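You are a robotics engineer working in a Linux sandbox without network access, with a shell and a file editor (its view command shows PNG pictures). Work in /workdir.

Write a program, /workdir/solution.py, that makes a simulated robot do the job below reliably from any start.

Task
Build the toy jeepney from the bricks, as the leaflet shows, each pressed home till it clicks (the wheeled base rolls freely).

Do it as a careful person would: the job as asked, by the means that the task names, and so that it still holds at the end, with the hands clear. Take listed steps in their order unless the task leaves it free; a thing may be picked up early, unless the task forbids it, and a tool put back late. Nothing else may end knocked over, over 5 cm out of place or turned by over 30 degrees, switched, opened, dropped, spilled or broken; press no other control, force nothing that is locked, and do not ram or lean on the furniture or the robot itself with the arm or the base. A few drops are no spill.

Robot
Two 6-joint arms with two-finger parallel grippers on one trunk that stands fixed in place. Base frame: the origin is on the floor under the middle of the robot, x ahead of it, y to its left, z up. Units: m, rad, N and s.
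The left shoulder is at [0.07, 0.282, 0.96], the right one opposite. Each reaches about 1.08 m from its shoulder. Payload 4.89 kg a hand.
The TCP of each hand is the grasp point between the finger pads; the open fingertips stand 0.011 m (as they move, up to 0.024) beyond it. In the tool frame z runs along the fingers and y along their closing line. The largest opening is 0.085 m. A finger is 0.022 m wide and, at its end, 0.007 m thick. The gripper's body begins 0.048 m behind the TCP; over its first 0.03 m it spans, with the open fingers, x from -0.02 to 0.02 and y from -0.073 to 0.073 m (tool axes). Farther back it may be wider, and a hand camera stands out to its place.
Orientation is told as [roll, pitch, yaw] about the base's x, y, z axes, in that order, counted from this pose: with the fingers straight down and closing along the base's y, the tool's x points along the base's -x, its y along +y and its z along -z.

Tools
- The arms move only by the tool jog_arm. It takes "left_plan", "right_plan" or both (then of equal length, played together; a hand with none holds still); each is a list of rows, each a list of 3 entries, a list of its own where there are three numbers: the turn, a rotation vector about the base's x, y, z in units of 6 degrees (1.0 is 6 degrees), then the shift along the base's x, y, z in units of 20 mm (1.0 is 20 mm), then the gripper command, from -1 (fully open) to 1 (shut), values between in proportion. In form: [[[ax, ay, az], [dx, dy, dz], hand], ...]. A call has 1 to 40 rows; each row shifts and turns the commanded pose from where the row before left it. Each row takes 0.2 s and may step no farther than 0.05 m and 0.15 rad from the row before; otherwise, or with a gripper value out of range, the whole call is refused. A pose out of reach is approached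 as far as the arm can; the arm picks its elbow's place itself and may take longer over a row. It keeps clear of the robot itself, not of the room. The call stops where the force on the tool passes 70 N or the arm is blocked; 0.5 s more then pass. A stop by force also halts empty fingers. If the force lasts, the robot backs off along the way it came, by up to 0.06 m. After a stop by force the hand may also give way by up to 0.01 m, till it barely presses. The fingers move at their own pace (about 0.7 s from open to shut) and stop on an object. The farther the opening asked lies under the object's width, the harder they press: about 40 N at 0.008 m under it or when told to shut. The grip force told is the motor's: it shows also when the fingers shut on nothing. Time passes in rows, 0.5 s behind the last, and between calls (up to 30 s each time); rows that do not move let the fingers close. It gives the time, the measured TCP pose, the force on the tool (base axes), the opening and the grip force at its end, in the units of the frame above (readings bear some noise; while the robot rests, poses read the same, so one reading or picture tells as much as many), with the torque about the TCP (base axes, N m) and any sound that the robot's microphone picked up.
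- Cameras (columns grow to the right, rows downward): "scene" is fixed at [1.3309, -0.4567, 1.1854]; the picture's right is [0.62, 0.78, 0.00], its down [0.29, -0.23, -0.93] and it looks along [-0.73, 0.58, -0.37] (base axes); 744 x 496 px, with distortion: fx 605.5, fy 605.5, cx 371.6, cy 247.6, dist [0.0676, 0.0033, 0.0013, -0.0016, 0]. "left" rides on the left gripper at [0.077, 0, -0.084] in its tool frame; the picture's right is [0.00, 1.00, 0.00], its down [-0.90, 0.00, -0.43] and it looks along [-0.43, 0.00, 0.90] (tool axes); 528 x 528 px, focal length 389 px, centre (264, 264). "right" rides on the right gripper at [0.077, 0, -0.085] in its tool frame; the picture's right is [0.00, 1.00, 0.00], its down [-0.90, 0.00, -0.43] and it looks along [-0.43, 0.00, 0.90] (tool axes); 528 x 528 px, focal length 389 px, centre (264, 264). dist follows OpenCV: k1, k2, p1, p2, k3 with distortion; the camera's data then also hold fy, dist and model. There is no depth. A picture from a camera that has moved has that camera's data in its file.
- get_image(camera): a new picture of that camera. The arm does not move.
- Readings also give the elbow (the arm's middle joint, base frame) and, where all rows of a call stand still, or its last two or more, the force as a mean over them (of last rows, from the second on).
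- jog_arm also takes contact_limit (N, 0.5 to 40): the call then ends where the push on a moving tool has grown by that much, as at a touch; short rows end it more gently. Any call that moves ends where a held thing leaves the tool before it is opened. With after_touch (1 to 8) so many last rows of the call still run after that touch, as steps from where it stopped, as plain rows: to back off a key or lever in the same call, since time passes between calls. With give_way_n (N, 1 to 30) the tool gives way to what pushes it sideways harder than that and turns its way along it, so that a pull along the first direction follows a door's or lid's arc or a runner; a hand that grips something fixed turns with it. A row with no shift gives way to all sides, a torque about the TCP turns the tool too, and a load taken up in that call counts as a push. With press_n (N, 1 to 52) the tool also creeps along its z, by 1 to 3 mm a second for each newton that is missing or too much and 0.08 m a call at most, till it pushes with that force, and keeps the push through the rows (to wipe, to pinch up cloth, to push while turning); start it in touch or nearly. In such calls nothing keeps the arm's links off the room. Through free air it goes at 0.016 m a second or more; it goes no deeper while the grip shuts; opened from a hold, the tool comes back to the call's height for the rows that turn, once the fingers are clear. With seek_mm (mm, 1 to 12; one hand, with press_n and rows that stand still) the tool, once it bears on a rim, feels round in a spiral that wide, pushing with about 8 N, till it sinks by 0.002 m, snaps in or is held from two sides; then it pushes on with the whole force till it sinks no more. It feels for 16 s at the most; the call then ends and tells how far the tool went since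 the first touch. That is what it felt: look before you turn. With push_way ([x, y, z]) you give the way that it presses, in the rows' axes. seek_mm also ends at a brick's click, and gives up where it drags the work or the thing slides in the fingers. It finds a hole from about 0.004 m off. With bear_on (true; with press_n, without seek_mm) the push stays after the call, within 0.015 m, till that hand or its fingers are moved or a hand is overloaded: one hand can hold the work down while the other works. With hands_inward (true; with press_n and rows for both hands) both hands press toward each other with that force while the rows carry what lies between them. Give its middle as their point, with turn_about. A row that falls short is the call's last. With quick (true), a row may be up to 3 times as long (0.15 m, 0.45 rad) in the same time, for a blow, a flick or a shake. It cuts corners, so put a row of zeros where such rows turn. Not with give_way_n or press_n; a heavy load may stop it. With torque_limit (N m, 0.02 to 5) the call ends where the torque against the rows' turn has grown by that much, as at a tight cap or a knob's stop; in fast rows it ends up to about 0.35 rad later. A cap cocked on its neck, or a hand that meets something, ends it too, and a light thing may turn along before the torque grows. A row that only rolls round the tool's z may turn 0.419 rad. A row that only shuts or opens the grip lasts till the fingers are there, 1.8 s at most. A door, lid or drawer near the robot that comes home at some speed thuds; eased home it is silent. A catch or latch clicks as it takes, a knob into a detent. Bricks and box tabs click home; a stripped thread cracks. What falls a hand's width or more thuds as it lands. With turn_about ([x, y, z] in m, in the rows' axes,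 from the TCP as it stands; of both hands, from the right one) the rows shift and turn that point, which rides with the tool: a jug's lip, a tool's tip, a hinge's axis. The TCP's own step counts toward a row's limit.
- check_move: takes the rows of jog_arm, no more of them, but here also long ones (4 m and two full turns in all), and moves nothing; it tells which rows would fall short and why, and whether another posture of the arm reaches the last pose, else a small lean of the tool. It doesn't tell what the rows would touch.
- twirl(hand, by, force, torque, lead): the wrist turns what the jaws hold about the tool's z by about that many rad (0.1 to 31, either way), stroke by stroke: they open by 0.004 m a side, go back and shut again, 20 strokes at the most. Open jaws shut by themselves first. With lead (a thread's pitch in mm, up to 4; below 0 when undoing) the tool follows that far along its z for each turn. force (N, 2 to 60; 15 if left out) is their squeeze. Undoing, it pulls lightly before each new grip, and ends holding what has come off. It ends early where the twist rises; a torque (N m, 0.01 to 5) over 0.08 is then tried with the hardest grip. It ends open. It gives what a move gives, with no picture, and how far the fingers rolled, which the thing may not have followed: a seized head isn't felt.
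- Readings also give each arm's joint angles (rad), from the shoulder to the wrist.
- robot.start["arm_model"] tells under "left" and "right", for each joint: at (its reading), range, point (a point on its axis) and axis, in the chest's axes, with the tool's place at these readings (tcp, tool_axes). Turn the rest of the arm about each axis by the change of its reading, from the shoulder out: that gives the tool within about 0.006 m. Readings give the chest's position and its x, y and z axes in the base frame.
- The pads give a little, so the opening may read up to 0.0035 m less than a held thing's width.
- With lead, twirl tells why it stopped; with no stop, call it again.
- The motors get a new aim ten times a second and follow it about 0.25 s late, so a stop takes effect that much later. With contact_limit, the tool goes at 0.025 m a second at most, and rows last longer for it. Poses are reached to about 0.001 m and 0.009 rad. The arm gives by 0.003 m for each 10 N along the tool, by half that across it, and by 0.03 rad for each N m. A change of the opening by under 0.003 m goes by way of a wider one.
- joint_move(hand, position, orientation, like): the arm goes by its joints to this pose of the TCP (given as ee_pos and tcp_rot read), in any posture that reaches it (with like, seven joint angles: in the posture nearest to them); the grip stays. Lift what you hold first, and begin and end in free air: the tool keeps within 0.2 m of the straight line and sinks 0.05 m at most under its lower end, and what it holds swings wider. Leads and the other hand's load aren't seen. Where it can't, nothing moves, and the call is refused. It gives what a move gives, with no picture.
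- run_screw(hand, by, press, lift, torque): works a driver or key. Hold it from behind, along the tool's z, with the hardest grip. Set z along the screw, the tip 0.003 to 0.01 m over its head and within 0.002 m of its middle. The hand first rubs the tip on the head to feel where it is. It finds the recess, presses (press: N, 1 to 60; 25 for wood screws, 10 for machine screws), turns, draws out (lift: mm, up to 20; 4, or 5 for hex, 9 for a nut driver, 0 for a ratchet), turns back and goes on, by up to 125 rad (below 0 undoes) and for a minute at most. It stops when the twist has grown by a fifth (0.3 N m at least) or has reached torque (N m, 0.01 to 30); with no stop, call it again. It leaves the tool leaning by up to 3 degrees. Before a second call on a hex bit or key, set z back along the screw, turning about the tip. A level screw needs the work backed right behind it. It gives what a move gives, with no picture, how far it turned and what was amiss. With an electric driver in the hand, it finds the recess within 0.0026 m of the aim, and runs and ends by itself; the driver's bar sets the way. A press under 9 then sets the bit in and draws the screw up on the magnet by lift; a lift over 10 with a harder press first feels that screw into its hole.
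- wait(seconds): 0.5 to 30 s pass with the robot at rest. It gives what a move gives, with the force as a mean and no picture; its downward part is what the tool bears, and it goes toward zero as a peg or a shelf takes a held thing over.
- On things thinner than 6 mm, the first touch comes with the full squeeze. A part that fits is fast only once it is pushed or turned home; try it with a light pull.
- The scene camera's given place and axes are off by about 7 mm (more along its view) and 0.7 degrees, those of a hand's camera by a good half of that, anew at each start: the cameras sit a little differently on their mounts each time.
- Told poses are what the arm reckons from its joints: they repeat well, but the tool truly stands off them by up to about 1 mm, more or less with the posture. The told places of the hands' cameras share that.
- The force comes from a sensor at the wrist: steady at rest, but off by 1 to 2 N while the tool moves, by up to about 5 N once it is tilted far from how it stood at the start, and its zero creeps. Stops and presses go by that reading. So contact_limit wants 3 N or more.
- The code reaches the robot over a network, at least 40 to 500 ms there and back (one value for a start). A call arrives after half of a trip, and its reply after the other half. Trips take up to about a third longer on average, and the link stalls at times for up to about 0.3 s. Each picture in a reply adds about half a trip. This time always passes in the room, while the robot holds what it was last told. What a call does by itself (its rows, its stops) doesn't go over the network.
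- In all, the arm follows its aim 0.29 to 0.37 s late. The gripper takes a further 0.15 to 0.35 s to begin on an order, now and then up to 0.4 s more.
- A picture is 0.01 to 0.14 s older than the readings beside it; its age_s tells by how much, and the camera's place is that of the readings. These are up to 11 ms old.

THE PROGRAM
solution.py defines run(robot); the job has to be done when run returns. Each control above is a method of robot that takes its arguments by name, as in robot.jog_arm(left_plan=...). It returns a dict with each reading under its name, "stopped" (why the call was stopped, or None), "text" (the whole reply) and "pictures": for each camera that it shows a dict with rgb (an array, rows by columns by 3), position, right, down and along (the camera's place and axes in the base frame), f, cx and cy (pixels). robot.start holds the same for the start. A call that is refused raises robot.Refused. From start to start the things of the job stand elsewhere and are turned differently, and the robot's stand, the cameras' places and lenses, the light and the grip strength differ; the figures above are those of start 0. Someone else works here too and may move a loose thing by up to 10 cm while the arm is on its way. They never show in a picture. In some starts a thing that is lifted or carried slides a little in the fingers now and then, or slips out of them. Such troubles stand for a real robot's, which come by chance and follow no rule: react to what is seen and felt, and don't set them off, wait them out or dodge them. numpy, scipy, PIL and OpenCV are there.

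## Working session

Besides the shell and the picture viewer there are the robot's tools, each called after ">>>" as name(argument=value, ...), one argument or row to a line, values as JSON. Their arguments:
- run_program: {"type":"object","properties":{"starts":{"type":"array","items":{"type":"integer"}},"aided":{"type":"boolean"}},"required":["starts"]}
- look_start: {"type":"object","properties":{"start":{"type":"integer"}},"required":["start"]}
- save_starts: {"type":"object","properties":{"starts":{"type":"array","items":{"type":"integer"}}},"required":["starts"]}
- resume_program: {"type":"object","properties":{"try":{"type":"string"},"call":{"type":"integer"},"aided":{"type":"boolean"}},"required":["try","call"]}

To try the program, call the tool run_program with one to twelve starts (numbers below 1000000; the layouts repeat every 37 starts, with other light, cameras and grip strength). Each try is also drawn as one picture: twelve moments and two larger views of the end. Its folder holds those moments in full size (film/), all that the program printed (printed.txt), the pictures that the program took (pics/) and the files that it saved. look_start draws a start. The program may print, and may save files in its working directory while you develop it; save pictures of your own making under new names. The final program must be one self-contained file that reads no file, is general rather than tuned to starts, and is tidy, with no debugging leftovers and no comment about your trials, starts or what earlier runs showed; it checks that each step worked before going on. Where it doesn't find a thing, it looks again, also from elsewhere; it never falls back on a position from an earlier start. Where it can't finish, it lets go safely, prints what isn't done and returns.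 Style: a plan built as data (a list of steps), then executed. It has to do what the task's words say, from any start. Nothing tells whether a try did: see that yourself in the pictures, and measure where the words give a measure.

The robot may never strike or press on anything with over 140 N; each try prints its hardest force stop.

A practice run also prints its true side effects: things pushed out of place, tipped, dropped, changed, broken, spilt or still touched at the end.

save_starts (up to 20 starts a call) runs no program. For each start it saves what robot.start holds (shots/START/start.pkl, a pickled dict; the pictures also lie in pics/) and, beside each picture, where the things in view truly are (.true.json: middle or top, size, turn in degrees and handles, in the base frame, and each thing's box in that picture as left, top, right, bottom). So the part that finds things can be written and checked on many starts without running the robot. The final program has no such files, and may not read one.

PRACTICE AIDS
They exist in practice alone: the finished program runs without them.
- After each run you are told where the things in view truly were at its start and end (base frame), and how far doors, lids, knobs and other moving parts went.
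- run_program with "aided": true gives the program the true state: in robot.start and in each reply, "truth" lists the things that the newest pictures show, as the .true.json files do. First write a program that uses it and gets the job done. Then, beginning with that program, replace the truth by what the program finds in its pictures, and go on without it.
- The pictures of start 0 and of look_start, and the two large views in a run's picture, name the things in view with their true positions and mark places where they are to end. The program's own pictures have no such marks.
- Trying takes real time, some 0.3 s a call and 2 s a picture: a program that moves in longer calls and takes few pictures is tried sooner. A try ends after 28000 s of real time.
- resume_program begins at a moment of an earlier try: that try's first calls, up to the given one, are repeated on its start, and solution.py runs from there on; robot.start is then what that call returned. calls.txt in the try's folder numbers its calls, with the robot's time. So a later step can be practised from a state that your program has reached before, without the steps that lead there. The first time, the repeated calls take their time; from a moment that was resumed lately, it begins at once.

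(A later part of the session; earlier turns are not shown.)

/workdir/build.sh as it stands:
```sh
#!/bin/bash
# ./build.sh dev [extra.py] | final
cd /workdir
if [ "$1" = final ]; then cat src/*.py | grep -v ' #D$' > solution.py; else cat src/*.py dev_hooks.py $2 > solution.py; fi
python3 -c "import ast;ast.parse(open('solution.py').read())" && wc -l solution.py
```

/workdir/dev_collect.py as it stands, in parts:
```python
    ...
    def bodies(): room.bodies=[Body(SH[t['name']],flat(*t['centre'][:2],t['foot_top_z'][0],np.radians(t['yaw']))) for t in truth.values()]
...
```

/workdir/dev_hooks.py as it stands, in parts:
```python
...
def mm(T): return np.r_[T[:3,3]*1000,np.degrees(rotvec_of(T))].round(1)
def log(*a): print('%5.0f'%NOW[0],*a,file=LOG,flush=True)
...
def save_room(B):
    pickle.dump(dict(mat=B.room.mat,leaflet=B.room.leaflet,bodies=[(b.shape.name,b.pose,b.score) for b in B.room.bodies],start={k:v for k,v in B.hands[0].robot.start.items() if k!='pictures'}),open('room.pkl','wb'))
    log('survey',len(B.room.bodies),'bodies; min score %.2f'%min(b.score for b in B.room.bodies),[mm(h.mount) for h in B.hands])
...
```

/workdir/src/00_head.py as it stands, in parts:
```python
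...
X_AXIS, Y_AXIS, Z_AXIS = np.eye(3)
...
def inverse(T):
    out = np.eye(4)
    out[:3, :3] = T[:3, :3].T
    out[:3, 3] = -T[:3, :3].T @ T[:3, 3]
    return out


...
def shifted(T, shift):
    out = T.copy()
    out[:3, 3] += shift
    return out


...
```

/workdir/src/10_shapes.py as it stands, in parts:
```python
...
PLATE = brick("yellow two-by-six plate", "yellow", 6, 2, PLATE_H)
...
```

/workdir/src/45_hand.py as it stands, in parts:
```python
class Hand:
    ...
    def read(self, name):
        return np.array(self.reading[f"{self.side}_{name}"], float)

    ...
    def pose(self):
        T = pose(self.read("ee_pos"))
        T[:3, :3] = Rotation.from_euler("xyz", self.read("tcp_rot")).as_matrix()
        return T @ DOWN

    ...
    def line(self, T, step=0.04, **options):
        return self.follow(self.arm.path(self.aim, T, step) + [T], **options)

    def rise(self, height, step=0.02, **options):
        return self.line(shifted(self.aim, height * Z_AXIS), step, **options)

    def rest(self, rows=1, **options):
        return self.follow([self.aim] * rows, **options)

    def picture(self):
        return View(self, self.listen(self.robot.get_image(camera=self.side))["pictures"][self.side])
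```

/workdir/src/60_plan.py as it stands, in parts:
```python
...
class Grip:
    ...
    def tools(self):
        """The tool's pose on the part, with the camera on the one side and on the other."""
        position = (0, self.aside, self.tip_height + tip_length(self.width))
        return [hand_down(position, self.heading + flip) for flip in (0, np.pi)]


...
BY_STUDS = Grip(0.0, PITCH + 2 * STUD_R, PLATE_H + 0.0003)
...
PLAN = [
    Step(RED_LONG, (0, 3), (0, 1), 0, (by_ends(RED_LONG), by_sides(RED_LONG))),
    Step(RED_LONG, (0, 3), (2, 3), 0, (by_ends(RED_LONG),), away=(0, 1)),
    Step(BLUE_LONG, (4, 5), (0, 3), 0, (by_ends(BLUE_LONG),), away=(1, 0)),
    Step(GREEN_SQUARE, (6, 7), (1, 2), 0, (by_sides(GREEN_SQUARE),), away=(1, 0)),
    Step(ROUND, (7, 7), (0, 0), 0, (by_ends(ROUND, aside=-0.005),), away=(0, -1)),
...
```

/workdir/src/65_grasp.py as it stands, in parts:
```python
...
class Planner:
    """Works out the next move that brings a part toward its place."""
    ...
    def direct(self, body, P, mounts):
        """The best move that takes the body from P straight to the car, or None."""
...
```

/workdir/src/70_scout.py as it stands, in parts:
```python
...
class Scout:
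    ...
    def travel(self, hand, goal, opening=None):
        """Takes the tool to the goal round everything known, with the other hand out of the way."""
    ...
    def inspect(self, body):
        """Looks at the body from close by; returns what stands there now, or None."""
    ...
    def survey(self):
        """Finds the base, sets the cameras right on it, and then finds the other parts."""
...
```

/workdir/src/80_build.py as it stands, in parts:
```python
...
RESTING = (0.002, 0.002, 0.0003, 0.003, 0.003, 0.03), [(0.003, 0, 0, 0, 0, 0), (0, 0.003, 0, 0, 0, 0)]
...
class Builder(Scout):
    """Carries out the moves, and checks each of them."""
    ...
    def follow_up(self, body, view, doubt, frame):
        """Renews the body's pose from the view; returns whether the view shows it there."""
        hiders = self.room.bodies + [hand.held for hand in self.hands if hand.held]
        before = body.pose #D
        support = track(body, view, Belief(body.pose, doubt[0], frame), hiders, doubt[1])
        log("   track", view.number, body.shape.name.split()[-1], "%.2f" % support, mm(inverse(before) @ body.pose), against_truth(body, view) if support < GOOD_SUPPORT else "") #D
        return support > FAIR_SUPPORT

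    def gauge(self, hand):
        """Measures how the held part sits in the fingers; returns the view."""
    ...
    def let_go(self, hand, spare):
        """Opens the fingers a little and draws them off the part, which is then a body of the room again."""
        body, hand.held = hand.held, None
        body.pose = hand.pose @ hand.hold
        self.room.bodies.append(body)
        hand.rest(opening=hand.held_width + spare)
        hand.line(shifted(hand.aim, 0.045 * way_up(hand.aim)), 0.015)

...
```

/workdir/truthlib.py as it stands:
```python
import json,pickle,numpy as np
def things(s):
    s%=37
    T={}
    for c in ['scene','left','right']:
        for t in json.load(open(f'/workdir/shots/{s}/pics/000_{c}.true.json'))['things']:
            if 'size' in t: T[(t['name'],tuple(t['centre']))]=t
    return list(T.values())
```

```bash
cd /workdir && for r in runs/014_start2 runs/014_start4; do echo == $r; grep -E "STEP|offset|press [0-9]|click|TROUBLE" $r/log.txt | cut -c1-110 | awk '{printf "%s\n",$0}' | sed -E 's/^ +//' | head -95; done
```

```text
== runs/014_start2
110 STEP 0 red two-by-four brick
184   offset [ 0.1  0.1  3.5 -0.  -0.2 -0.1] side 0.1 high 3.6
187   press 9 [-1.1 -1.1  8.1] 0
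189   press 18 [-1.7 -1.8 15.9] 0
191     > heard: click w 63.5
191   press 24 [-1.8 -1.4 20.8] 1
196   offset [ 0.1  0.  -0.   0.2 -0.4 -0.2] side 0.2 high 0.2
196 STEP 1 red two-by-four brick
240   offset [ 0.1 -0.1  3.4 -0.1  0.1  0. ] side 0.1 high 3.5
242   press 9 [-1.3 -1.8  8.1] 0
244   press 18 [-3.5 -3.8 16.3] 0
246     > heard: click w 63.5
246   press 24 [-5.2 -5.7 21.1] 1
251   offset [ 0.1 -0.1 -0.2  0.3 -0.1  0.1] side 0.1 high -0.1
251 STEP 2 blue two-by-four brick
287   offset [-0.  -1.   4.3 -0.  -0.   0. ] side 1.0 high 4.3
289   press 9 [-1.4 -1.9  8.2] 0
291   press 18 [-0.9 -1.7 16.1] 0
293   press 24 [-2.6 -3.4 23.6] 0
298   offset [-0.7 -1.1  4.1 -0.1  0.3  0.1] side 1.2 high 4.3
307   press 9 [-1.1 -1.7  8.2] 0
309   press 18 [-3.3 -3.7 16.3] 0
311   press 27 [-4.9 -5.1 25.6] 0
313   press 36 [-6.5 -7.2 34.4] 0
315   press 45 [-7.6 -8.1 43.2] 0
319   offset [-0.3 -1.1  4.1 -0.1 -0.1  0.4] side 1.3 high 4.2
328   press 9 [-1.5 -1.7  8.1] 0
330   press 18 [-3.8 -4.3 16.8] 0
332   press 27 [-4.6 -4.8 25.2] 0
334   press 36 [-6.1 -6.6 34.4] 0
336   press 45 [-7.2 -7.7 43.5] 0
340   offset [ 0.  -0.2  3.5  0.9  0.3  0. ] side 0.2 high 3.9
349   press 9 [-1.1 -1.4  8. ] 0
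351   press 18 [-1.4 -1.8 16. ] 0
353   press 27 [-2.3 -2.7 23.8] 0
354     > heard: click w 0.0
354   press 36 [-6.1 -6.2 34.2] 1
359   offset [-0.   0.1  0.2 -0.2  0.1  0. ] side 0.1 high 0.3
359 STEP 3 green two-by-two brick
402   offset [-0.4  0.   3.7  0.3  0.4  0.1] side 0.5 high 3.8
404   press 9 [-1.8 -0.9  8. ] 0
406     > heard: click w 31.7
406   press 18 [-2.8 -1.9 14.2] 1
411   offset [-0.5  0.   0.4  0.2  0.6  0.1] side 0.5 high 0.6
411 STEP 4 yellow round brick
437 TROUBLE the yellow round brick is no longer where it was
519   offset [ 0.1  0.   1.3 -0.2  0.2  0.2] side 0.1 high 1.3
524     > heard: click w 15.7
524   press 9 [-0.5 -0.5  7.4] 1
529   offset [-0.3  0.1  0.  -0.1  0.4  0.1] side 0.3 high 0.0
529 STEP 5 yellow round brick
578   offset [ 0.6  0.5  5.1 -0.2  0.   0.1] side 0.6 high 5.1
580   press 9 [-1.2 -0.9  8.1] 0
582   press 18 [-1.9 -1.5 16.1] 0
584   press 24 [-0.7 -0.7  6. ] 0
589 TROUBLE the yellow round brick did not go home
666   offset [ 0.   1.   4.8  0.2  0.1 -0.1] side 1.0 high 4.8
669   press 9 [-1.6 -1.4  8.3] 0
671     > heard: click w 15.7
671   press 18 [-1.1 -0.8 12.7] 1
676   offset [-0.2  0.   0.4  0.3  1.1 -0.2] side 0.2 high 0.4
676 STEP 6 green sloped brick
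715   offset [-0.1 -0.1  3.5  0.   0.1  0.2] side 0.2 high 3.6
718   press 9 [-1.1 -0.6  8. ] 0
720     > heard: click w 31.7
720   press 18 [-1.  -0.8 14.9] 1
724   offset [-0.5 -0.2  0.7 -0.2  0.1  0. ] side 0.5 high 0.8
724 STEP 7 white window frame
774   offset [-0.1 -0.2  3.5  0.2 -0.2  0. ] side 0.2 high 3.6
777   press 9 [-0.2 -0.1  6.9] 0
779     > heard: click w 63.5
779   press 18 [-0.5 -0.4 14.5] 1
783   offset [-0.1 -0.3  0.3  0.1  0.   0.2] side 0.4 high 0.3
783 STEP 8 white window frame
821   offset [ 0.1  0.   3.4 -0.1 -0.1 -0.1] side 0.1 high 3.4
824   press 9 [-1.2 -1.2  7.6] 0
826     > heard: click w 63.5
826   press 18 [-1.8 -1.5 14.7] 1
831   offset [ 0.2 -0.   0.1 -0.  -0.1 -0. ] side 0.2 high 0.1
831 STEP 9 white window frame
871   offset [-0.1  0.   3.3 -0.4 -0.  -0. ] side 0.1 high 3.4
874   press 9 [-1.7 -1.1  8.1] 0
876     > heard: click w 63.5
876   press 18 [-2.2 -1.8 14.4] 1
881   offset [-0.1  0.2  0.4 -0.1  0.2  0. ] side 0.2 high 0.5
881 STEP 10 yellow two-by-six plate
927   offset [ 0.   0.1  3.3  0.3 -0.   0. ] side 0.1 high 3.4
930   press 9 [-0.2 -0.2  7.9] 0
932     > heard: click w 25.2
932   press 18 [-0.7 -0.6 14.1] 1
936   offset [-0.   0.  -0.  -0.   0.1  0. ] side 0.0 high 0.1
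936 STEP 11 yellow two-by-six plate
954 TROUBLE the fingers did not close on the yellow two-by-six plate
1007   offset [-0.1 -0.1  3.5  0.2  0.1 -0. ] side 0.1 high 3.7
1010   press 9 [-0.9 -0.8  8.1] 0
== runs/014_start4
98 STEP 0 red two-by-four brick
159   offset [ 0.  -0.2  3.3 -0.3 -0.1  0.1] side 0.2 high 3.4
161   press 12 [-0.7 -0.4 10.3] 0
166   offset [ 0.1 -0.1  2.9 -0.3 -0.2  0.1] side 0.2 high 3.1
174   press 9 [-0.8 -0.3  7.7] 0
176   press 18 [-0.8  0.  15.7] 0
178     > heard: click w 0.0
178   press 27 [-0.3  0.8 23.1] 1
182   offset [-0.  -0.1 -0.1 -0.  -0.3  0.1] side 0.2 high 0.1
182 STEP 1 red two-by-four brick
258   offset [ 0.1 -0.1  3.2 -0.1 -0.1  0.1] side 0.2 high 3.3
260   press 12 [-0.7  0.  10.5] 0
266   offset [ 0.1 -0.1  2.8  0.1 -0.1  0.2] side 0.2 high 2.9
273   press 9 [-0.2 -0.   8. ] 0
275   press 18 [-0.2  0.2 16. ] 0
277     > heard: click w 0.0
277   press 27 [-0.2  1.2 23.8] 1
282   offset [ 0.1 -0.  -0.2  0.1 -0.3  0.2] side 0.2 high -0.0
282 STEP 2 blue two-by-four brick
326   offset [-0.   0.3  3.4 -0.1 -0.2 -0. ] side 0.3 high 3.6
328   press 12 [-0.8 -0.1 10.1] 0
333   offset [ 0.   0.4  2.7  0.2 -0.3 -0. ] side 0.4 high 3.0
341   press 9 [-0.8 -0.4  8.2] 0
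343   press 18 [-1.  -1.1 16.1] 0
344     > heard: click w 0.0
344   press 27 [-0.8 -1.  23.3] 1
349   offset [-0.   0.5 -0.2  0.9  0.1 -0. ] side 0.5 high 0.0
349 STEP 3 green two-by-two brick
380   offset [-0.2  0.1  3.3 -0.1  0.2  0.2] side 0.3 high 3.4
383     > heard: click w 31.6
383   press 12 [-0.7 -0.7  8.2] 1
388   offset [ 0.2  0.   0.4 -0.1  0.2  0.3] side 0.2 high 0.5
388 STEP 4 yellow round brick
420   offset [ 0.   0.3  1.5 -0.4 -0.1  0.2] side 0.3 high 1.5
422     > heard: click w 15.6
422   press 12 [-0.3 -0.6  9.9] 1
427   offset [-0.2  0.1  0.6 -0.4  0.6  0.3] side 0.2 high 0.6
427 STEP 5 yellow round brick
470   offset [0.  0.1 1.8 0.5 0.4 0.1] side 0.1 high 1.8
474     > heard: click w 15.6
474   press 12 [-0.5 -0.8  9.3] 1
478   offset [-0.2  0.3 -0.   0.6  1.2  0.2] side 0.3 high -0.0
478 STEP 6 green sloped brick
508   offset [-0.2 -0.   3.1 -0.   0.1 -0.1] side 0.2 high 3.1
511     > heard: click w 31.6
511   press 12 [-0.3 -0.4  8. ] 1
516   offset [ 0.3  0.   0.3 -0.1 -0.3  0.1] side 0.3 high 0.4
516 STEP 7 white window frame
549   offset [ 0.  -0.1  3.2 -0.1  0.1 -0. ] side 0.1 high 3.3
552   press 12 [-0.2  0.6  8. ] 0
556   offset [ 0.  -0.1  0.2 -0.3  0.4  0.1] side 0.1 high 0.4
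566     > heard: click w 0.0
566   press 9 [-0.4 -0.6  8.2] 1
570   offset [ 0.1 -0.1 -0.1 -0.2 -0.1  0.2] side 0.1 high -0.1
570 STEP 8 white window frame
617   offset [ 0.1 -0.1  3.2 -0.1  0.2  0. ] side 0.1 high 3.3
620   press 11 [-0.8  0.1  8.8] 0
624   offset [ 0.1  0.   0.5 -0.2  0.5  0. ] side 0.1 high 0.8
633     > heard: click w 0.0
633   press 9 [-0.1  0.   7.6] 1
637   offset [ 0.1  0.   0.1  0.  -0.2 -0.1] side 0.1 high 0.3
637 STEP 9 white window frame
875   offset [-0.1  0.2  3.1  0.2 -0.1 -0.1] side 0.3 high 3.2
878   press 12 [-0.1  0.7 10.3] 0
883   offset [ 0.   0.1  2.6  0.8 -0.1 -0.3] side 0.3 high 2.8
891   press 9 [-0.7 -0.7  7.7] 0
893     > heard: click w 0.0
893   press 18 [-0.6 -0.9 14.1] 1
897   offset [ 0.1  0.1 -0.1  0.2 -0.3 -0.1] side 0.2 high 0.1
897 STEP 10 yellow two-by-six plate
958 TROUBLE the fingers did not close on the yellow two-by-six plate
1019   offset [-0.1 -0.   3.   0.   0.2  0. ] side 0.2 high 3.1
1022   press 12 [-1.1 -0.2 10.2] 0
1027   offset [ 0.   0.1  2.5 -0.6 -0.1 -0. ] side 0.1 high 2.8
1035   press 9 [-0.9 -1.   8. ] 0
1037   press 18 [-0.9 -1.4 14.9] 0
1039     > heard: click w 0.0
1039   press 27 [-0.6  0.3 25. ] 1
1043   offset [ 0.   0.1 -0.2  0.2 -0.1 -0. ] side 0.1 high -0.1
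1043 STEP 11 yellow two-by-six plate
1062 TROUBLE the fingers did not close on the yellow two-by-six plate
1097 TROUBLE the fingers did not close on the yellow two-by-six plate
1149   offset [ 0.1 -0.1  3.5 -0.2 -0.1  0. ] side 0.1 high 3.6
1152   press 12 [-0.8  1.  10.1] 0
1157   offset [ 0.  -0.1  2.7  1.4 -0.   0.1] side 0.1 high 3.1
1165   press 9 [-1.1 -0.4  7.8] 0
1167   press 18 [-0.9 -0.2 14.4] 0
1169     > heard: click w 0.0
1169   press 27 [-1.1 -1.1 25.2] 1
1174   offset [-0.1  0.  -0.1  0.3  0.1  0. ] side 0.1 high 0.0
1174 STEP 12 orange two-by-two brick
1206   offset [ 0.  -0.1  3.4 -0.3  0.3  0.1] side 0.1 high 3.6
1208     > heard: click w 31.6
1208   press 12 [-1.4 -0.8  8.6] 1
1213   offset [ 0.1 -0.1  0.5 -0.2  0.5  0.1] side 0.2 high 0.7
```

```bash
cd /workdir && python3 - <<'E'
from truthlib import things
import numpy as np
for s in range(37):
    P=[t for t in things(s) if 'plate' in t['name']]
    print(s,[(t['centre'],t['tilt']) for t in P if min(np.hypot(t['centre'][0]-.06,t['centre'][1]-y) for y in(.42,-.42))<.75], P[0]['size'])
E
cat dev_e1.py | head -40
```

```text
0 [([0.489, 0.064, 0.734], 0), ([0.738, 0.16, 0.734], 0)] [0.096, 0.032, 0.011]
1 [([0.685, 0.155, 0.734], 0), ([0.637, -0.093, 0.734], 0)] [0.096, 0.032, 0.011]
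2 [([0.449, 0.224, 0.725], 0), ([0.64, -0.001, 0.734], 0)] [0.096, 0.032, 0.011]
3 [([0.317, 0.041, 0.73], 6), ([0.696, -0.101, 0.734], 0)] [0.096, 0.032, 0.011]
4 [([0.684, 0.218, 0.734], 0), ([0.506, -0.018, 0.734], 0)] [0.096, 0.032, 0.011]
5 [([0.501, 0.168, 0.734], 0), ([0.788, 0.265, 0.734], 0)] [0.096, 0.032, 0.011]
6 [([0.488, 0.22, 0.734], 0), ([0.503, 0.0, 0.734], 0)] [0.096, 0.032, 0.011]
7 [([0.449, 0.138, 0.734], 0), ([0.617, -0.011, 0.734], 0)] [0.096, 0.032, 0.011]
8 [([0.328, 0.037, 0.731], 7), ([0.43, 0.115, 0.734], 0)] [0.096, 0.032, 0.011]
9 [([0.375, -0.016, 0.731], 7), ([0.661, -0.056, 0.734], 0)] [0.096, 0.032, 0.011]
10 [([0.708, -0.068, 0.734], 0), ([0.547, 0.132, 0.734], 0)] [0.096, 0.032, 0.011]
11 [([0.326, 0.168, 0.731], 20), ([0.421, 0.188, 0.734], 0)] [0.096, 0.032, 0.011]
12 [([0.47, 0.251, 0.725], 0), ([0.631, -0.124, 0.734], 0)] [0.096, 0.032, 0.011]
13 [([0.646, -0.065, 0.734], 0), ([0.532, 0.01, 0.733], 17)] [0.096, 0.032, 0.011]
14 [([0.535, 0.16, 0.734], 0)] [0.096, 0.032, 0.011]
15 [([0.516, 0.102, 0.734], 0), ([0.373, 0.05, 0.731], 7)] [0.096, 0.032, 0.011]
16 [([0.447, 0.226, 0.734], 0), ([0.368, 0.104, 0.725], 0)] [0.096, 0.032, 0.011]
17 [([0.75, 0.365, 0.734], 0)] [0.096, 0.032, 0.011]
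18 [([0.44, 0.221, 0.734], 0), ([0.364, 0.124, 0.725], 0)] [0.096, 0.032, 0.011]
19 [([0.594, 0.127, 0.734], 0), ([0.465, -0.007, 0.734], 0)] [0.096, 0.032, 0.011]
20 [([0.606, -0.028, 0.734], 0), ([0.438, 0.034, 0.734], 0)] [0.096, 0.032, 0.011]
21 [([0.506, 0.208, 0.734], 0), ([0.516, 0.02, 0.734], 0)] [0.096, 0.032, 0.011]
22 [([0.365, 0.16, 0.734], 0), ([0.496, 0.056, 0.734], 0)] [0.096, 0.032, 0.011]
23 [([0.48, 0.245, 0.725], 0), ([0.535, 0.125, 0.734], 0)] [0.096, 0.032, 0.011]
24 [([0.574, 0.106, 0.734], 0)] [0.096, 0.032, 0.011]
25 [([0.449, 0.121, 0.734], 0), ([0.688, 0.016, 0.734], 0)] [0.096, 0.032, 0.011]
26 [([0.371, 0.176, 0.734], 0), ([0.714, 0.128, 0.734], 0)] [0.096, 0.032, 0.011]
27 [([0.682, 0.349, 0.734], 0)] [0.096, 0.032, 0.011]
28 [([0.366, 0.029, 0.725], 0)] [0.096, 0.032, 0.011]
29 [([0.597, -0.061, 0.734], 0), ([0.456, -0.018, 0.734], 0)] [0.096, 0.032, 0.011]
30 [([0.552, 0.256, 0.725], 0), ([0.503, 0.064, 0.734], 0)] [0.096, 0.032, 0.011]
31 [([0.364, 0.146, 0.734], 0), ([0.514, -0.102, 0.734], 0)] [0.096, 0.032, 0.011]
32 [([0.441, 0.045, 0.734], 0), ([0.467, 0.182, 0.734], 0)] [0.096, 0.032, 0.011]
33 [([0.516, 0.25, 0.732], 8), ([0.663, -0.007, 0.734], 0)] [0.096, 0.032, 0.011]
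34 [([0.471, 0.149, 0.734], 18), ([0.631, 0.117, 0.734], 0)] [0.096, 0.032, 0.011]
35 [([0.697, 0.236, 0.734], 0), ([0.525, 0.025, 0.734], 0)] [0.096, 0.032, 0.011]
36 [([0.761, 0.199, 0.734], 0), ([0.353, -0.041, 0.725], 0)] [0.096, 0.032, 0.011]
def run(robot):
    try: go(robot)
    finally: dump()
def go(robot):
    S=Scout(robot); S.survey(); room=S.room; car=S.car
    for h in S.hands: print(h.side,mm(h.mount))
    print(len(room.bodies))
    def in_hand(view,held,G):
        held.pose=view.tool@G
        fit({held:Belief(held.pose,(.002,.001,.002,.02,.05,.02),view.tool)},[view],FINE,[car])
        return inverse(view.tool)@held.pose
    def measure(h,held,G,step,tag):
        TAG[0]=tag; v=h.picture(); G=in_hand(v,held,G)
        fit({car:Belief(car.pose,(.003,.003,.0015,.01,.01,.05))},[v],FINE[1:],[held])
        print('  ',tag,v.number,'rel',mm(inverse(car.pose@step.slot)@held.pose),'car',mm(car.pose),'cam-vs-reading',mm(inverse(h.pose)@v.tool)[:3])
        return G
    for k,step in enumerate(PLAN[:1]):
        car.shape=car_shape(PLAN[:k])
        b=min((b for b in room.bodies if b.shape is step.shape),key=lambda b:np.linalg.norm(b.middle-car.middle))
        h=S.nearest_hand(car.middle); V=S.look(h,b.middle,.17,2)
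        refine(b,{v:evidence(v,b.shape.colour,room,[o for o in room.bodies if o is not b]) for v in V},room,room.bodies)
        g=step.grips[0]
        sym=[flat(0,0,0,2*np.pi*i/b.shape.turns) for i in range(b.shape.turns)]
        Gt,Y=min(((Gt,Y) for Gt in g.tools() for Y in sym),key=lambda o:abs(h.arm.solve(b.pose@o[1]@o[0])[2])+abs(h.arm.solve(car.pose@step.slot@o[0])[2]))
        b.pose=b.pose@Y; T=b.pose@Gt
        S.travel(h,shifted(T,[0,0,.03]),g.width+.01); print(h.line(T,contact_limit=6)); h.rest(opening=0); print('grip',h.width,h.read('finger_force'))
        room.bodies.remove(b); G=inverse(h.pose)@b.pose; print('G expected',mm(inverse(Gt)),'by reading',mm(G))
        h.line(shifted(h.aim,[0,0,.03])); TAG[0]='lifted'; G=in_hand(h.picture(),b,G); print('G seen',mm(G))
        def goal(dx=0,dy=0,dz=0,yaw=0): return car.pose@step.slot@flat(dx/1000,dy/1000,dz/1000,np.radians(yaw))@inverse(G)
        S.travel(h,goal(dz=25),load=apply(G,b.shape.points)); G=measure(h,b,G,step,'hover'); print('G seen',mm(G))
        for o in [(0,0,0),(1,0,0),(2,0,0),(3,0,0),(0,1,0),(0,2,0),(0,3,0),(0,0,3),(-1.5,-1.5,0)]:
            print('offset',o)
            h.line(goal(o[0],o[1],7,o[2])); G=measure(h,b,G,step,'low')
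            r=h.line(goal(o[0],o[1],-1,o[2]),step=.001,contact_limit=4); h.rest(2); print('   F',h.force,r); G=measure(h,b,G,step,'touch')
            h.rest(6,press_n=13,bear_on=True); print('   F',h.force,said(h)); G=measure(h,b,G,step,'13N')
            if h.clicks: break
            h.line(shifted(h.aim,[0,0,.008]))
        print('G seen',mm(G))
        if not h.clicks:
            h.line(goal(1.5,1,7)); h.line(goal(1.5,1,-1),step=.001,contact_limit=4); G=measure(h,b,G,step,'touch')
```

```bash
cd /workdir && python3 - <<'E'
import re
p='src/45_hand.py'; s=open(p).read()
s=s.replace('''    def rise(self, height''','''    def correct(self, T, step=0.04, **options):
        """Moves to T, aiming past it by as much as the sticking joints now leave the tool behind."""
        return self.line(T @ inverse(self.pose) @ self.aim, step, **options)

    def rise(self, height''')
open(p,'w').write(s)
E
cat > dev_e2.py <<'E'
def _run(robot):
    B=Builder(robot); B.survey(); save_room(B)
    P=Planner(B.room,B.hands,B.car); step=PLAN[10]
    plates=[b for b in B.room.bodies if b.shape is PLATE]
    mounts=[(h,t,BY_STUDS.width,0) for h in B.hands for t in BY_STUDS.tools()]
    moves=[m for m in (P.direct(b,b.pose,mounts) for b in plates) if m]
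    body=B.inspect(min(moves,key=lambda m:m.cost).body)
    for variant in [('touch',3.5,0,0),('touch',3.5,0,0),('old',16,0,0),('old',16,0,1),('touch',3.5,0,.7),('touch',3.5,.021,0),('touch',3.5,0,1.5),('old',16,0,-.7),('touch',3.5,0,-1),('touch',3.5,0,0),('touch',3.5,.021,0),('old',16,0,0)]:
        how,spare,shut,dz=variant
        move=P.direct(body,body.pose,mounts); hand=move.hand; body.pose=move.start
        B.travel(hand,shifted(body.pose@move.tool,.045*Z_AXIS),move.opening)
        if not B.follow_up(body,hand.picture(),RESTING,body.pose):
            body=B.inspect(body); continue
        T=body.pose@move.tool
        if how=='old':
            hand.line(shifted(T,.038*Z_AXIS)); hand.line(shifted(T,dz/1000*Z_AXIS),.005,contact_limit=5)
        else:
            hand.line(shifted(T,.012*Z_AXIS),.01,opening=move.width+spare/1000)
            for hgt in (.009,.007):
                hand.correct(shifted(T,hgt*Z_AXIS)); log('   err',mm(inverse(body.pose)@hand.pose@inverse(move.tool)))
            hand.correct(shifted(T,-.004*Z_AXIS),.001,contact_limit=4)
            log('   touch',mm(inverse(body.pose)@hand.pose@inverse(move.tool)),hand.force)
            if dz: hand.rise(dz/1000)
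        hand.rest(2)
        log(variant,'before',mm(inverse(body.pose)@hand.pose@inverse(move.tool)),hand.force)
        hand.picture()
        hand.rest(opening=shut)
        log('   closed w %.1f'%(hand.width*1000),hand.read('finger_force'),mm(inverse(body.pose)@hand.pose@inverse(move.tool)),hand.force)
        hand.rest(5); log('   later w %.1f'%(hand.width*1000),hand.read('finger_force'),hand.force)
        hand.picture()
        if hand.width>.02:
            B.room.bodies.remove(body); hand.held,hand.hold,hand.held_width=body,inverse(move.tool),hand.width
            try:
                hand.rise(.03); B.gauge(hand)
                hand.line(shifted(T,.008*Z_AXIS)); hand.line(shifted(T,-.004*Z_AXIS),.002,contact_limit=4)
                B.let_go(hand,.008)
            except Trouble as t:
                log('TROUBLE',t); hand.held=None; B.room.bodies.append(body); hand.rest(opening=.04); hand.rise(.04)
        else:
            hand.rise(.03); hand.rest(opening=.04)
E
./build.sh dev dev_e2.py
```

```text
1980 solution.py
```

>>> run_program(
  starts=[4,2,0,7],
  aided=true,
)

```text
start 4: the program ran to its end; ended at 404 s after 245 calls; force stops 0; side effects: none; picture: runs/015_start4/film.png
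truly, at the start (base frame, m): dark grey wheeled base middle [0.688, 0.103, 0.747], turned 165.0 degrees; red two-by-four brick middle [1.014, -0.006, 0.732], turned 145.0 degrees; red two-by-four brick middle [0.886, 0.069, 0.741], turned 123.0 degrees; blue two-by-four brick middle [0.636, -0.037, 0.741], turned -178.0 degrees; green two-by-two brick middle [0.418, 0.115, 0.741], turned 106.0 degrees; yellow round brick middle [0.603, 0.015, 0.741], turned 138.0 degrees; yellow round brick middle [0.756, -0.078, 0.732], turned 40.0 degrees; green two-by-two sloped brick middle [0.567, 0.22, 0.741], turned 169.0 degrees; white one-by-four window frame middle [0.806, 0.108, 0.75], turned -49.0 degrees; white one-by-four window frame middle [0.717, -0.025, 0.75], turned 145.0 degrees; white one-by-four window frame middle [0.334, -0.079, 0.741], turned 173.0 degrees; yellow two-by-six building plate middle [0.684, 0.218, 0.734], turned -9.0 degrees; yellow two-by-six building plate middle [0.506, -0.018, 0.734], turned 130.0 degrees; orange two-by-two brick middle [0.567, 0.104, 0.741], turned -66.0 degrees; red one-by-two brick middle [0.552, 0.167, 0.741], turned 94.0 degrees; jeepney leaflet middle [0.685, 0.381, 0.853], turned -2.0 degrees
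truly, at the end (base frame, m): dark grey wheeled base middle [0.688, 0.103, 0.747], turned 164.0 degrees; red two-by-four brick middle [1.014, -0.006, 0.732], turned 145.0 degrees; red two-by-four brick middle [0.886, 0.069, 0.741], turned 123.0 degrees; blue two-by-four brick middle [0.636, -0.037, 0.741], turned -178.0 degrees; green two-by-two brick middle [0.418, 0.115, 0.741], turned 106.0 degrees; yellow round brick middle [0.603, 0.015, 0.741], turned 138.0 degrees; yellow round brick middle [0.756, -0.078, 0.732], turned 40.0 degrees; green two-by-two sloped brick middle [0.567, 0.22, 0.741], turned 169.0 degrees; white one-by-four window frame middle [0.806, 0.108, 0.75], turned -49.0 degrees; white one-by-four window frame middle [0.717, -0.025, 0.75], turned 145.0 degrees; white one-by-four window frame middle [0.334, -0.079, 0.741], turned 173.0 degrees; yellow two-by-six building plate middle [0.681, 0.223, 0.734], turned -11.0 degrees; yellow two-by-six building plate middle [0.506, -0.018, 0.734], turned 130.0 degrees; orange two-by-two brick middle [0.567, 0.104, 0.741], turned -66.0 degrees; red one-by-two brick middle [0.552, 0.167, 0.741], turned 94.0 degrees; toy wheel middle [0.652, 0.155, 0.743], turned to -0.0 degrees (shut 0.0, open 360.0)
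truly, parts that move: toy wheel turns from 0 (shut) to 360 (open) degrees: -0 at the start, -0 to -0 on the way, -0 at the end
done 0 cpu 48

start 2: the program ran to its end; ended at 428 s after 236 calls; force stops 0; side effects: none; picture: runs/015_start2/film.png
truly, at the start (base frame, m): dark grey wheeled base middle [0.708, 0.118, 0.747], turned 135.0 degrees; red two-by-four brick middle [0.73, -0.06, 0.741], turned 62.0 degrees; red two-by-four brick middle [0.845, -0.279, 0.741], turned -27.0 degrees; blue two-by-four brick middle [0.874, -0.115, 0.741], turned 97.0 degrees; green two-by-two brick middle [0.646, 0.224, 0.741], turned 97.0 degrees; yellow round brick middle [0.725, -0.158, 0.741], turned 78.0 degrees; yellow round brick middle [0.616, -0.115, 0.741], turned -71.0 degrees; green two-by-two sloped brick middle [0.568, 0.068, 0.741], turned -106.0 degrees; white one-by-four window frame middle [0.68, -0.131, 0.75], turned -154.0 degrees; white one-by-four window frame middle [0.549, 0.236, 0.75], turned 32.0 degrees; white one-by-four window frame middle [0.48, 0.097, 0.75], turned -151.0 degrees; yellow two-by-six building plate middle [0.449, 0.224, 0.725], turned -142.0 degrees; yellow two-by-six building plate middle [0.64, -0.001, 0.734], turned 117.0 degrees; orange two-by-two brick middle [0.622, 0.285, 0.741], turned -137.0 degrees; red one-by-two brick middle [0.579, 0.201, 0.741], turned 99.0 degrees; beige project board middle [0.718, -0.011, 0.724], turned -45.0 degrees
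truly, at the end (base frame, m): dark grey wheeled base middle [0.708, 0.118, 0.747], turned 135.0 degrees; red two-by-four brick middle [0.73, -0.06, 0.741], turned 62.0 degrees; red two-by-four brick middle [0.845, -0.279, 0.741], turned -27.0 degrees; blue two-by-four brick middle [0.874, -0.115, 0.741], turned 97.0 degrees; green two-by-two brick middle [0.646, 0.224, 0.741], turned 97.0 degrees; yellow round brick middle [0.725, -0.158, 0.741], turned 78.0 degrees; yellow round brick middle [0.616, -0.115, 0.741], turned -71.0 degrees; green two-by-two sloped brick middle [0.568, 0.068, 0.741], turned -106.0 degrees; white one-by-four window frame middle [0.68, -0.131, 0.75], turned -154.0 degrees; white one-by-four window frame middle [0.549, 0.236, 0.75], turned 32.0 degrees; white one-by-four window frame middle [0.48, 0.097, 0.75], turned -151.0 degrees; yellow two-by-six building plate middle [0.452, 0.215, 0.725], turned -143.0 degrees; yellow two-by-six building plate middle [0.64, -0.001, 0.734], turned 117.0 degrees; orange two-by-two brick middle [0.622, 0.285, 0.741], turned -137.0 degrees; red one-by-two brick middle [0.579, 0.201, 0.741], turned 99.0 degrees; toy wheel middle [0.645, 0.124, 0.743], turned to 0.0 degrees (shut 0.0, open 360.0)
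truly, parts that move: toy wheel turns from 0 (shut) to 360 (open) degrees: 0 at the start, 0 to 0 on the way, 0 at the end
done 0 cpu 49

start 0: the program ran to its end; ended at 376 s after 233 calls; force stops 0; side effects: none; picture: runs/015_start0/film.png
truly, at the start (base frame, m): dark grey wheeled base middle [0.624, 0.081, 0.747], turned 71.0 degrees; red two-by-four brick middle [0.731, 0.01, 0.741], turned 92.0 degrees; red two-by-four brick middle [0.878, 0.062, 0.741], turned -94.0 degrees; blue two-by-four brick middle [0.699, 0.265, 0.741], turned -92.0 degrees; green two-by-two brick middle [0.519, 0.217, 0.741], turned -17.0 degrees; yellow round brick middle [0.749, 0.234, 0.741], turned -106.0 degrees; yellow round brick middle [1.042, 0.145, 0.732], turned 131.0 degrees; green two-by-two sloped brick middle [0.322, 0.073, 0.732], turned 105.0 degrees; white one-by-four window frame middle [0.913, 0.185, 0.75], turned 175.0 degrees; white one-by-four window frame middle [0.397, 0.0, 0.75], turned 13.0 degrees; white one-by-four window frame middle [0.423, 0.296, 0.75], turned -179.0 degrees; yellow two-by-six building plate middle [0.489, 0.064, 0.734], turned -5.0 degrees; yellow two-by-six building plate middle [0.738, 0.16, 0.734], turned 106.0 degrees; orange two-by-two brick middle [0.583, 0.227, 0.741], turned 90.0 degrees; red one-by-two brick middle [0.447, 0.258, 0.741], turned 108.0 degrees; jeepney leaflet middle [0.664, 0.431, 0.853], turned 2.0 degrees
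truly, at the end (base frame, m): dark grey wheeled base middle [0.624, 0.081, 0.747], turned 71.0 degrees; red two-by-four brick middle [0.731, 0.01, 0.741], turned 92.0 degrees; red two-by-four brick middle [0.878, 0.062, 0.741], turned -94.0 degrees; blue two-by-four brick middle [0.699, 0.265, 0.741], turned -92.0 degrees; green two-by-two brick middle [0.519, 0.217, 0.741], turned -17.0 degrees; yellow round brick middle [0.749, 0.234, 0.741], turned -107.0 degrees; yellow round brick middle [1.042, 0.145, 0.732], turned 131.0 degrees; green two-by-two sloped brick middle [0.322, 0.073, 0.732], turned 105.0 degrees; white one-by-four window frame middle [0.913, 0.185, 0.75], turned 175.0 degrees; white one-by-four window frame middle [0.397, 0.0, 0.75], turned 13.0 degrees; white one-by-four window frame middle [0.423, 0.296, 0.75], turned -179.0 degrees; yellow two-by-six building plate middle [0.489, 0.078, 0.734], turned -7.0 degrees; yellow two-by-six building plate middle [0.738, 0.16, 0.734], turned 106.0 degrees; orange two-by-two brick middle [0.583, 0.227, 0.741], turned 90.0 degrees; red one-by-two brick middle [0.447, 0.258, 0.741], turned 108.0 degrees; toy wheel middle [0.57, 0.048, 0.743], turned to 0.0 degrees (shut 0.0, open 360.0)
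truly, parts that move: toy wheel turns from 0 (shut) to 360 (open) degrees: -0 at the start, -0 to -0 on the way, 0 at the end
done 0 cpu 45

start 7: the program ran to its end; ended at 460 s after 236 calls; force stops 0; side effects: none; picture: runs/015_start7/film.png
truly, at the start (base frame, m): dark grey wheeled base middle [0.632, 0.099, 0.747], turned -135.0 degrees; red two-by-four brick middle [0.989, 0.013, 0.738], turned -64.0 degrees; red two-by-four brick middle [0.731, -0.046, 0.741], turned -177.0 degrees; blue two-by-four brick middle [0.773, 0.084, 0.741], turned 155.0 degrees; green two-by-two brick middle [0.581, -0.082, 0.741], turned 123.0 degrees; yellow round brick middle [0.95, -0.092, 0.741], turned -147.0 degrees; yellow round brick middle [0.904, 0.048, 0.741], turned 140.0 degrees; green two-by-two sloped brick middle [0.661, -0.085, 0.741], turned 37.0 degrees; white one-by-four window frame middle [0.862, -0.018, 0.75], turned -3.0 degrees; white one-by-four window frame middle [0.377, 0.037, 0.75], turned -154.0 degrees; white one-by-four window frame middle [0.301, -0.048, 0.741], turned -16.0 degrees; yellow two-by-six building plate middle [0.449, 0.138, 0.734], turned 44.0 degrees; yellow two-by-six building plate middle [0.617, -0.011, 0.734], turned 4.0 degrees; orange two-by-two brick middle [0.505, -0.019, 0.741], turned -150.0 degrees; red one-by-two brick middle [0.467, -0.083, 0.741], turned -158.0 degrees; jeepney leaflet middle [0.654, 0.332, 0.853], turned -3.0 degrees
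truly, at the end (base frame, m): dark grey wheeled base middle [0.632, 0.099, 0.747], turned -135.0 degrees; red two-by-four brick middle [0.989, 0.014, 0.738], turned -64.0 degrees; red two-by-four brick middle [0.731, -0.046, 0.741], turned -178.0 degrees; blue two-by-four brick middle [0.773, 0.084, 0.741], turned 155.0 degrees; green two-by-two brick middle [0.581, -0.082, 0.741], turned 123.0 degrees; yellow round brick middle [0.95, -0.092, 0.741], turned -147.0 degrees; yellow round brick middle [0.904, 0.048, 0.741], turned 140.0 degrees; green two-by-two sloped brick middle [0.661, -0.085, 0.741], turned 37.0 degrees; white one-by-four window frame middle [0.862, -0.018, 0.75], turned -3.0 degrees; white one-by-four window frame middle [0.377, 0.037, 0.75], turned -154.0 degrees; white one-by-four window frame middle [0.301, -0.048, 0.741], turned -16.0 degrees; yellow two-by-six building plate middle [0.444, 0.142, 0.734], turned 45.0 degrees; yellow two-by-six building plate middle [0.617, -0.011, 0.734], turned 4.0 degrees; orange two-by-two brick middle [0.505, -0.019, 0.741], turned -150.0 degrees; red one-by-two brick middle [0.467, -0.083, 0.741], turned -158.0 degrees; toy wheel middle [0.569, 0.092, 0.743], turned to 0.1 degrees (shut 0.0, open 360.0)
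truly, parts that move: toy wheel turns from 0 (shut) to 360 (open) degrees: 0 at the start, 0 to 0.1 on the way, 0.1 at the end
done 0 cpu 48
```

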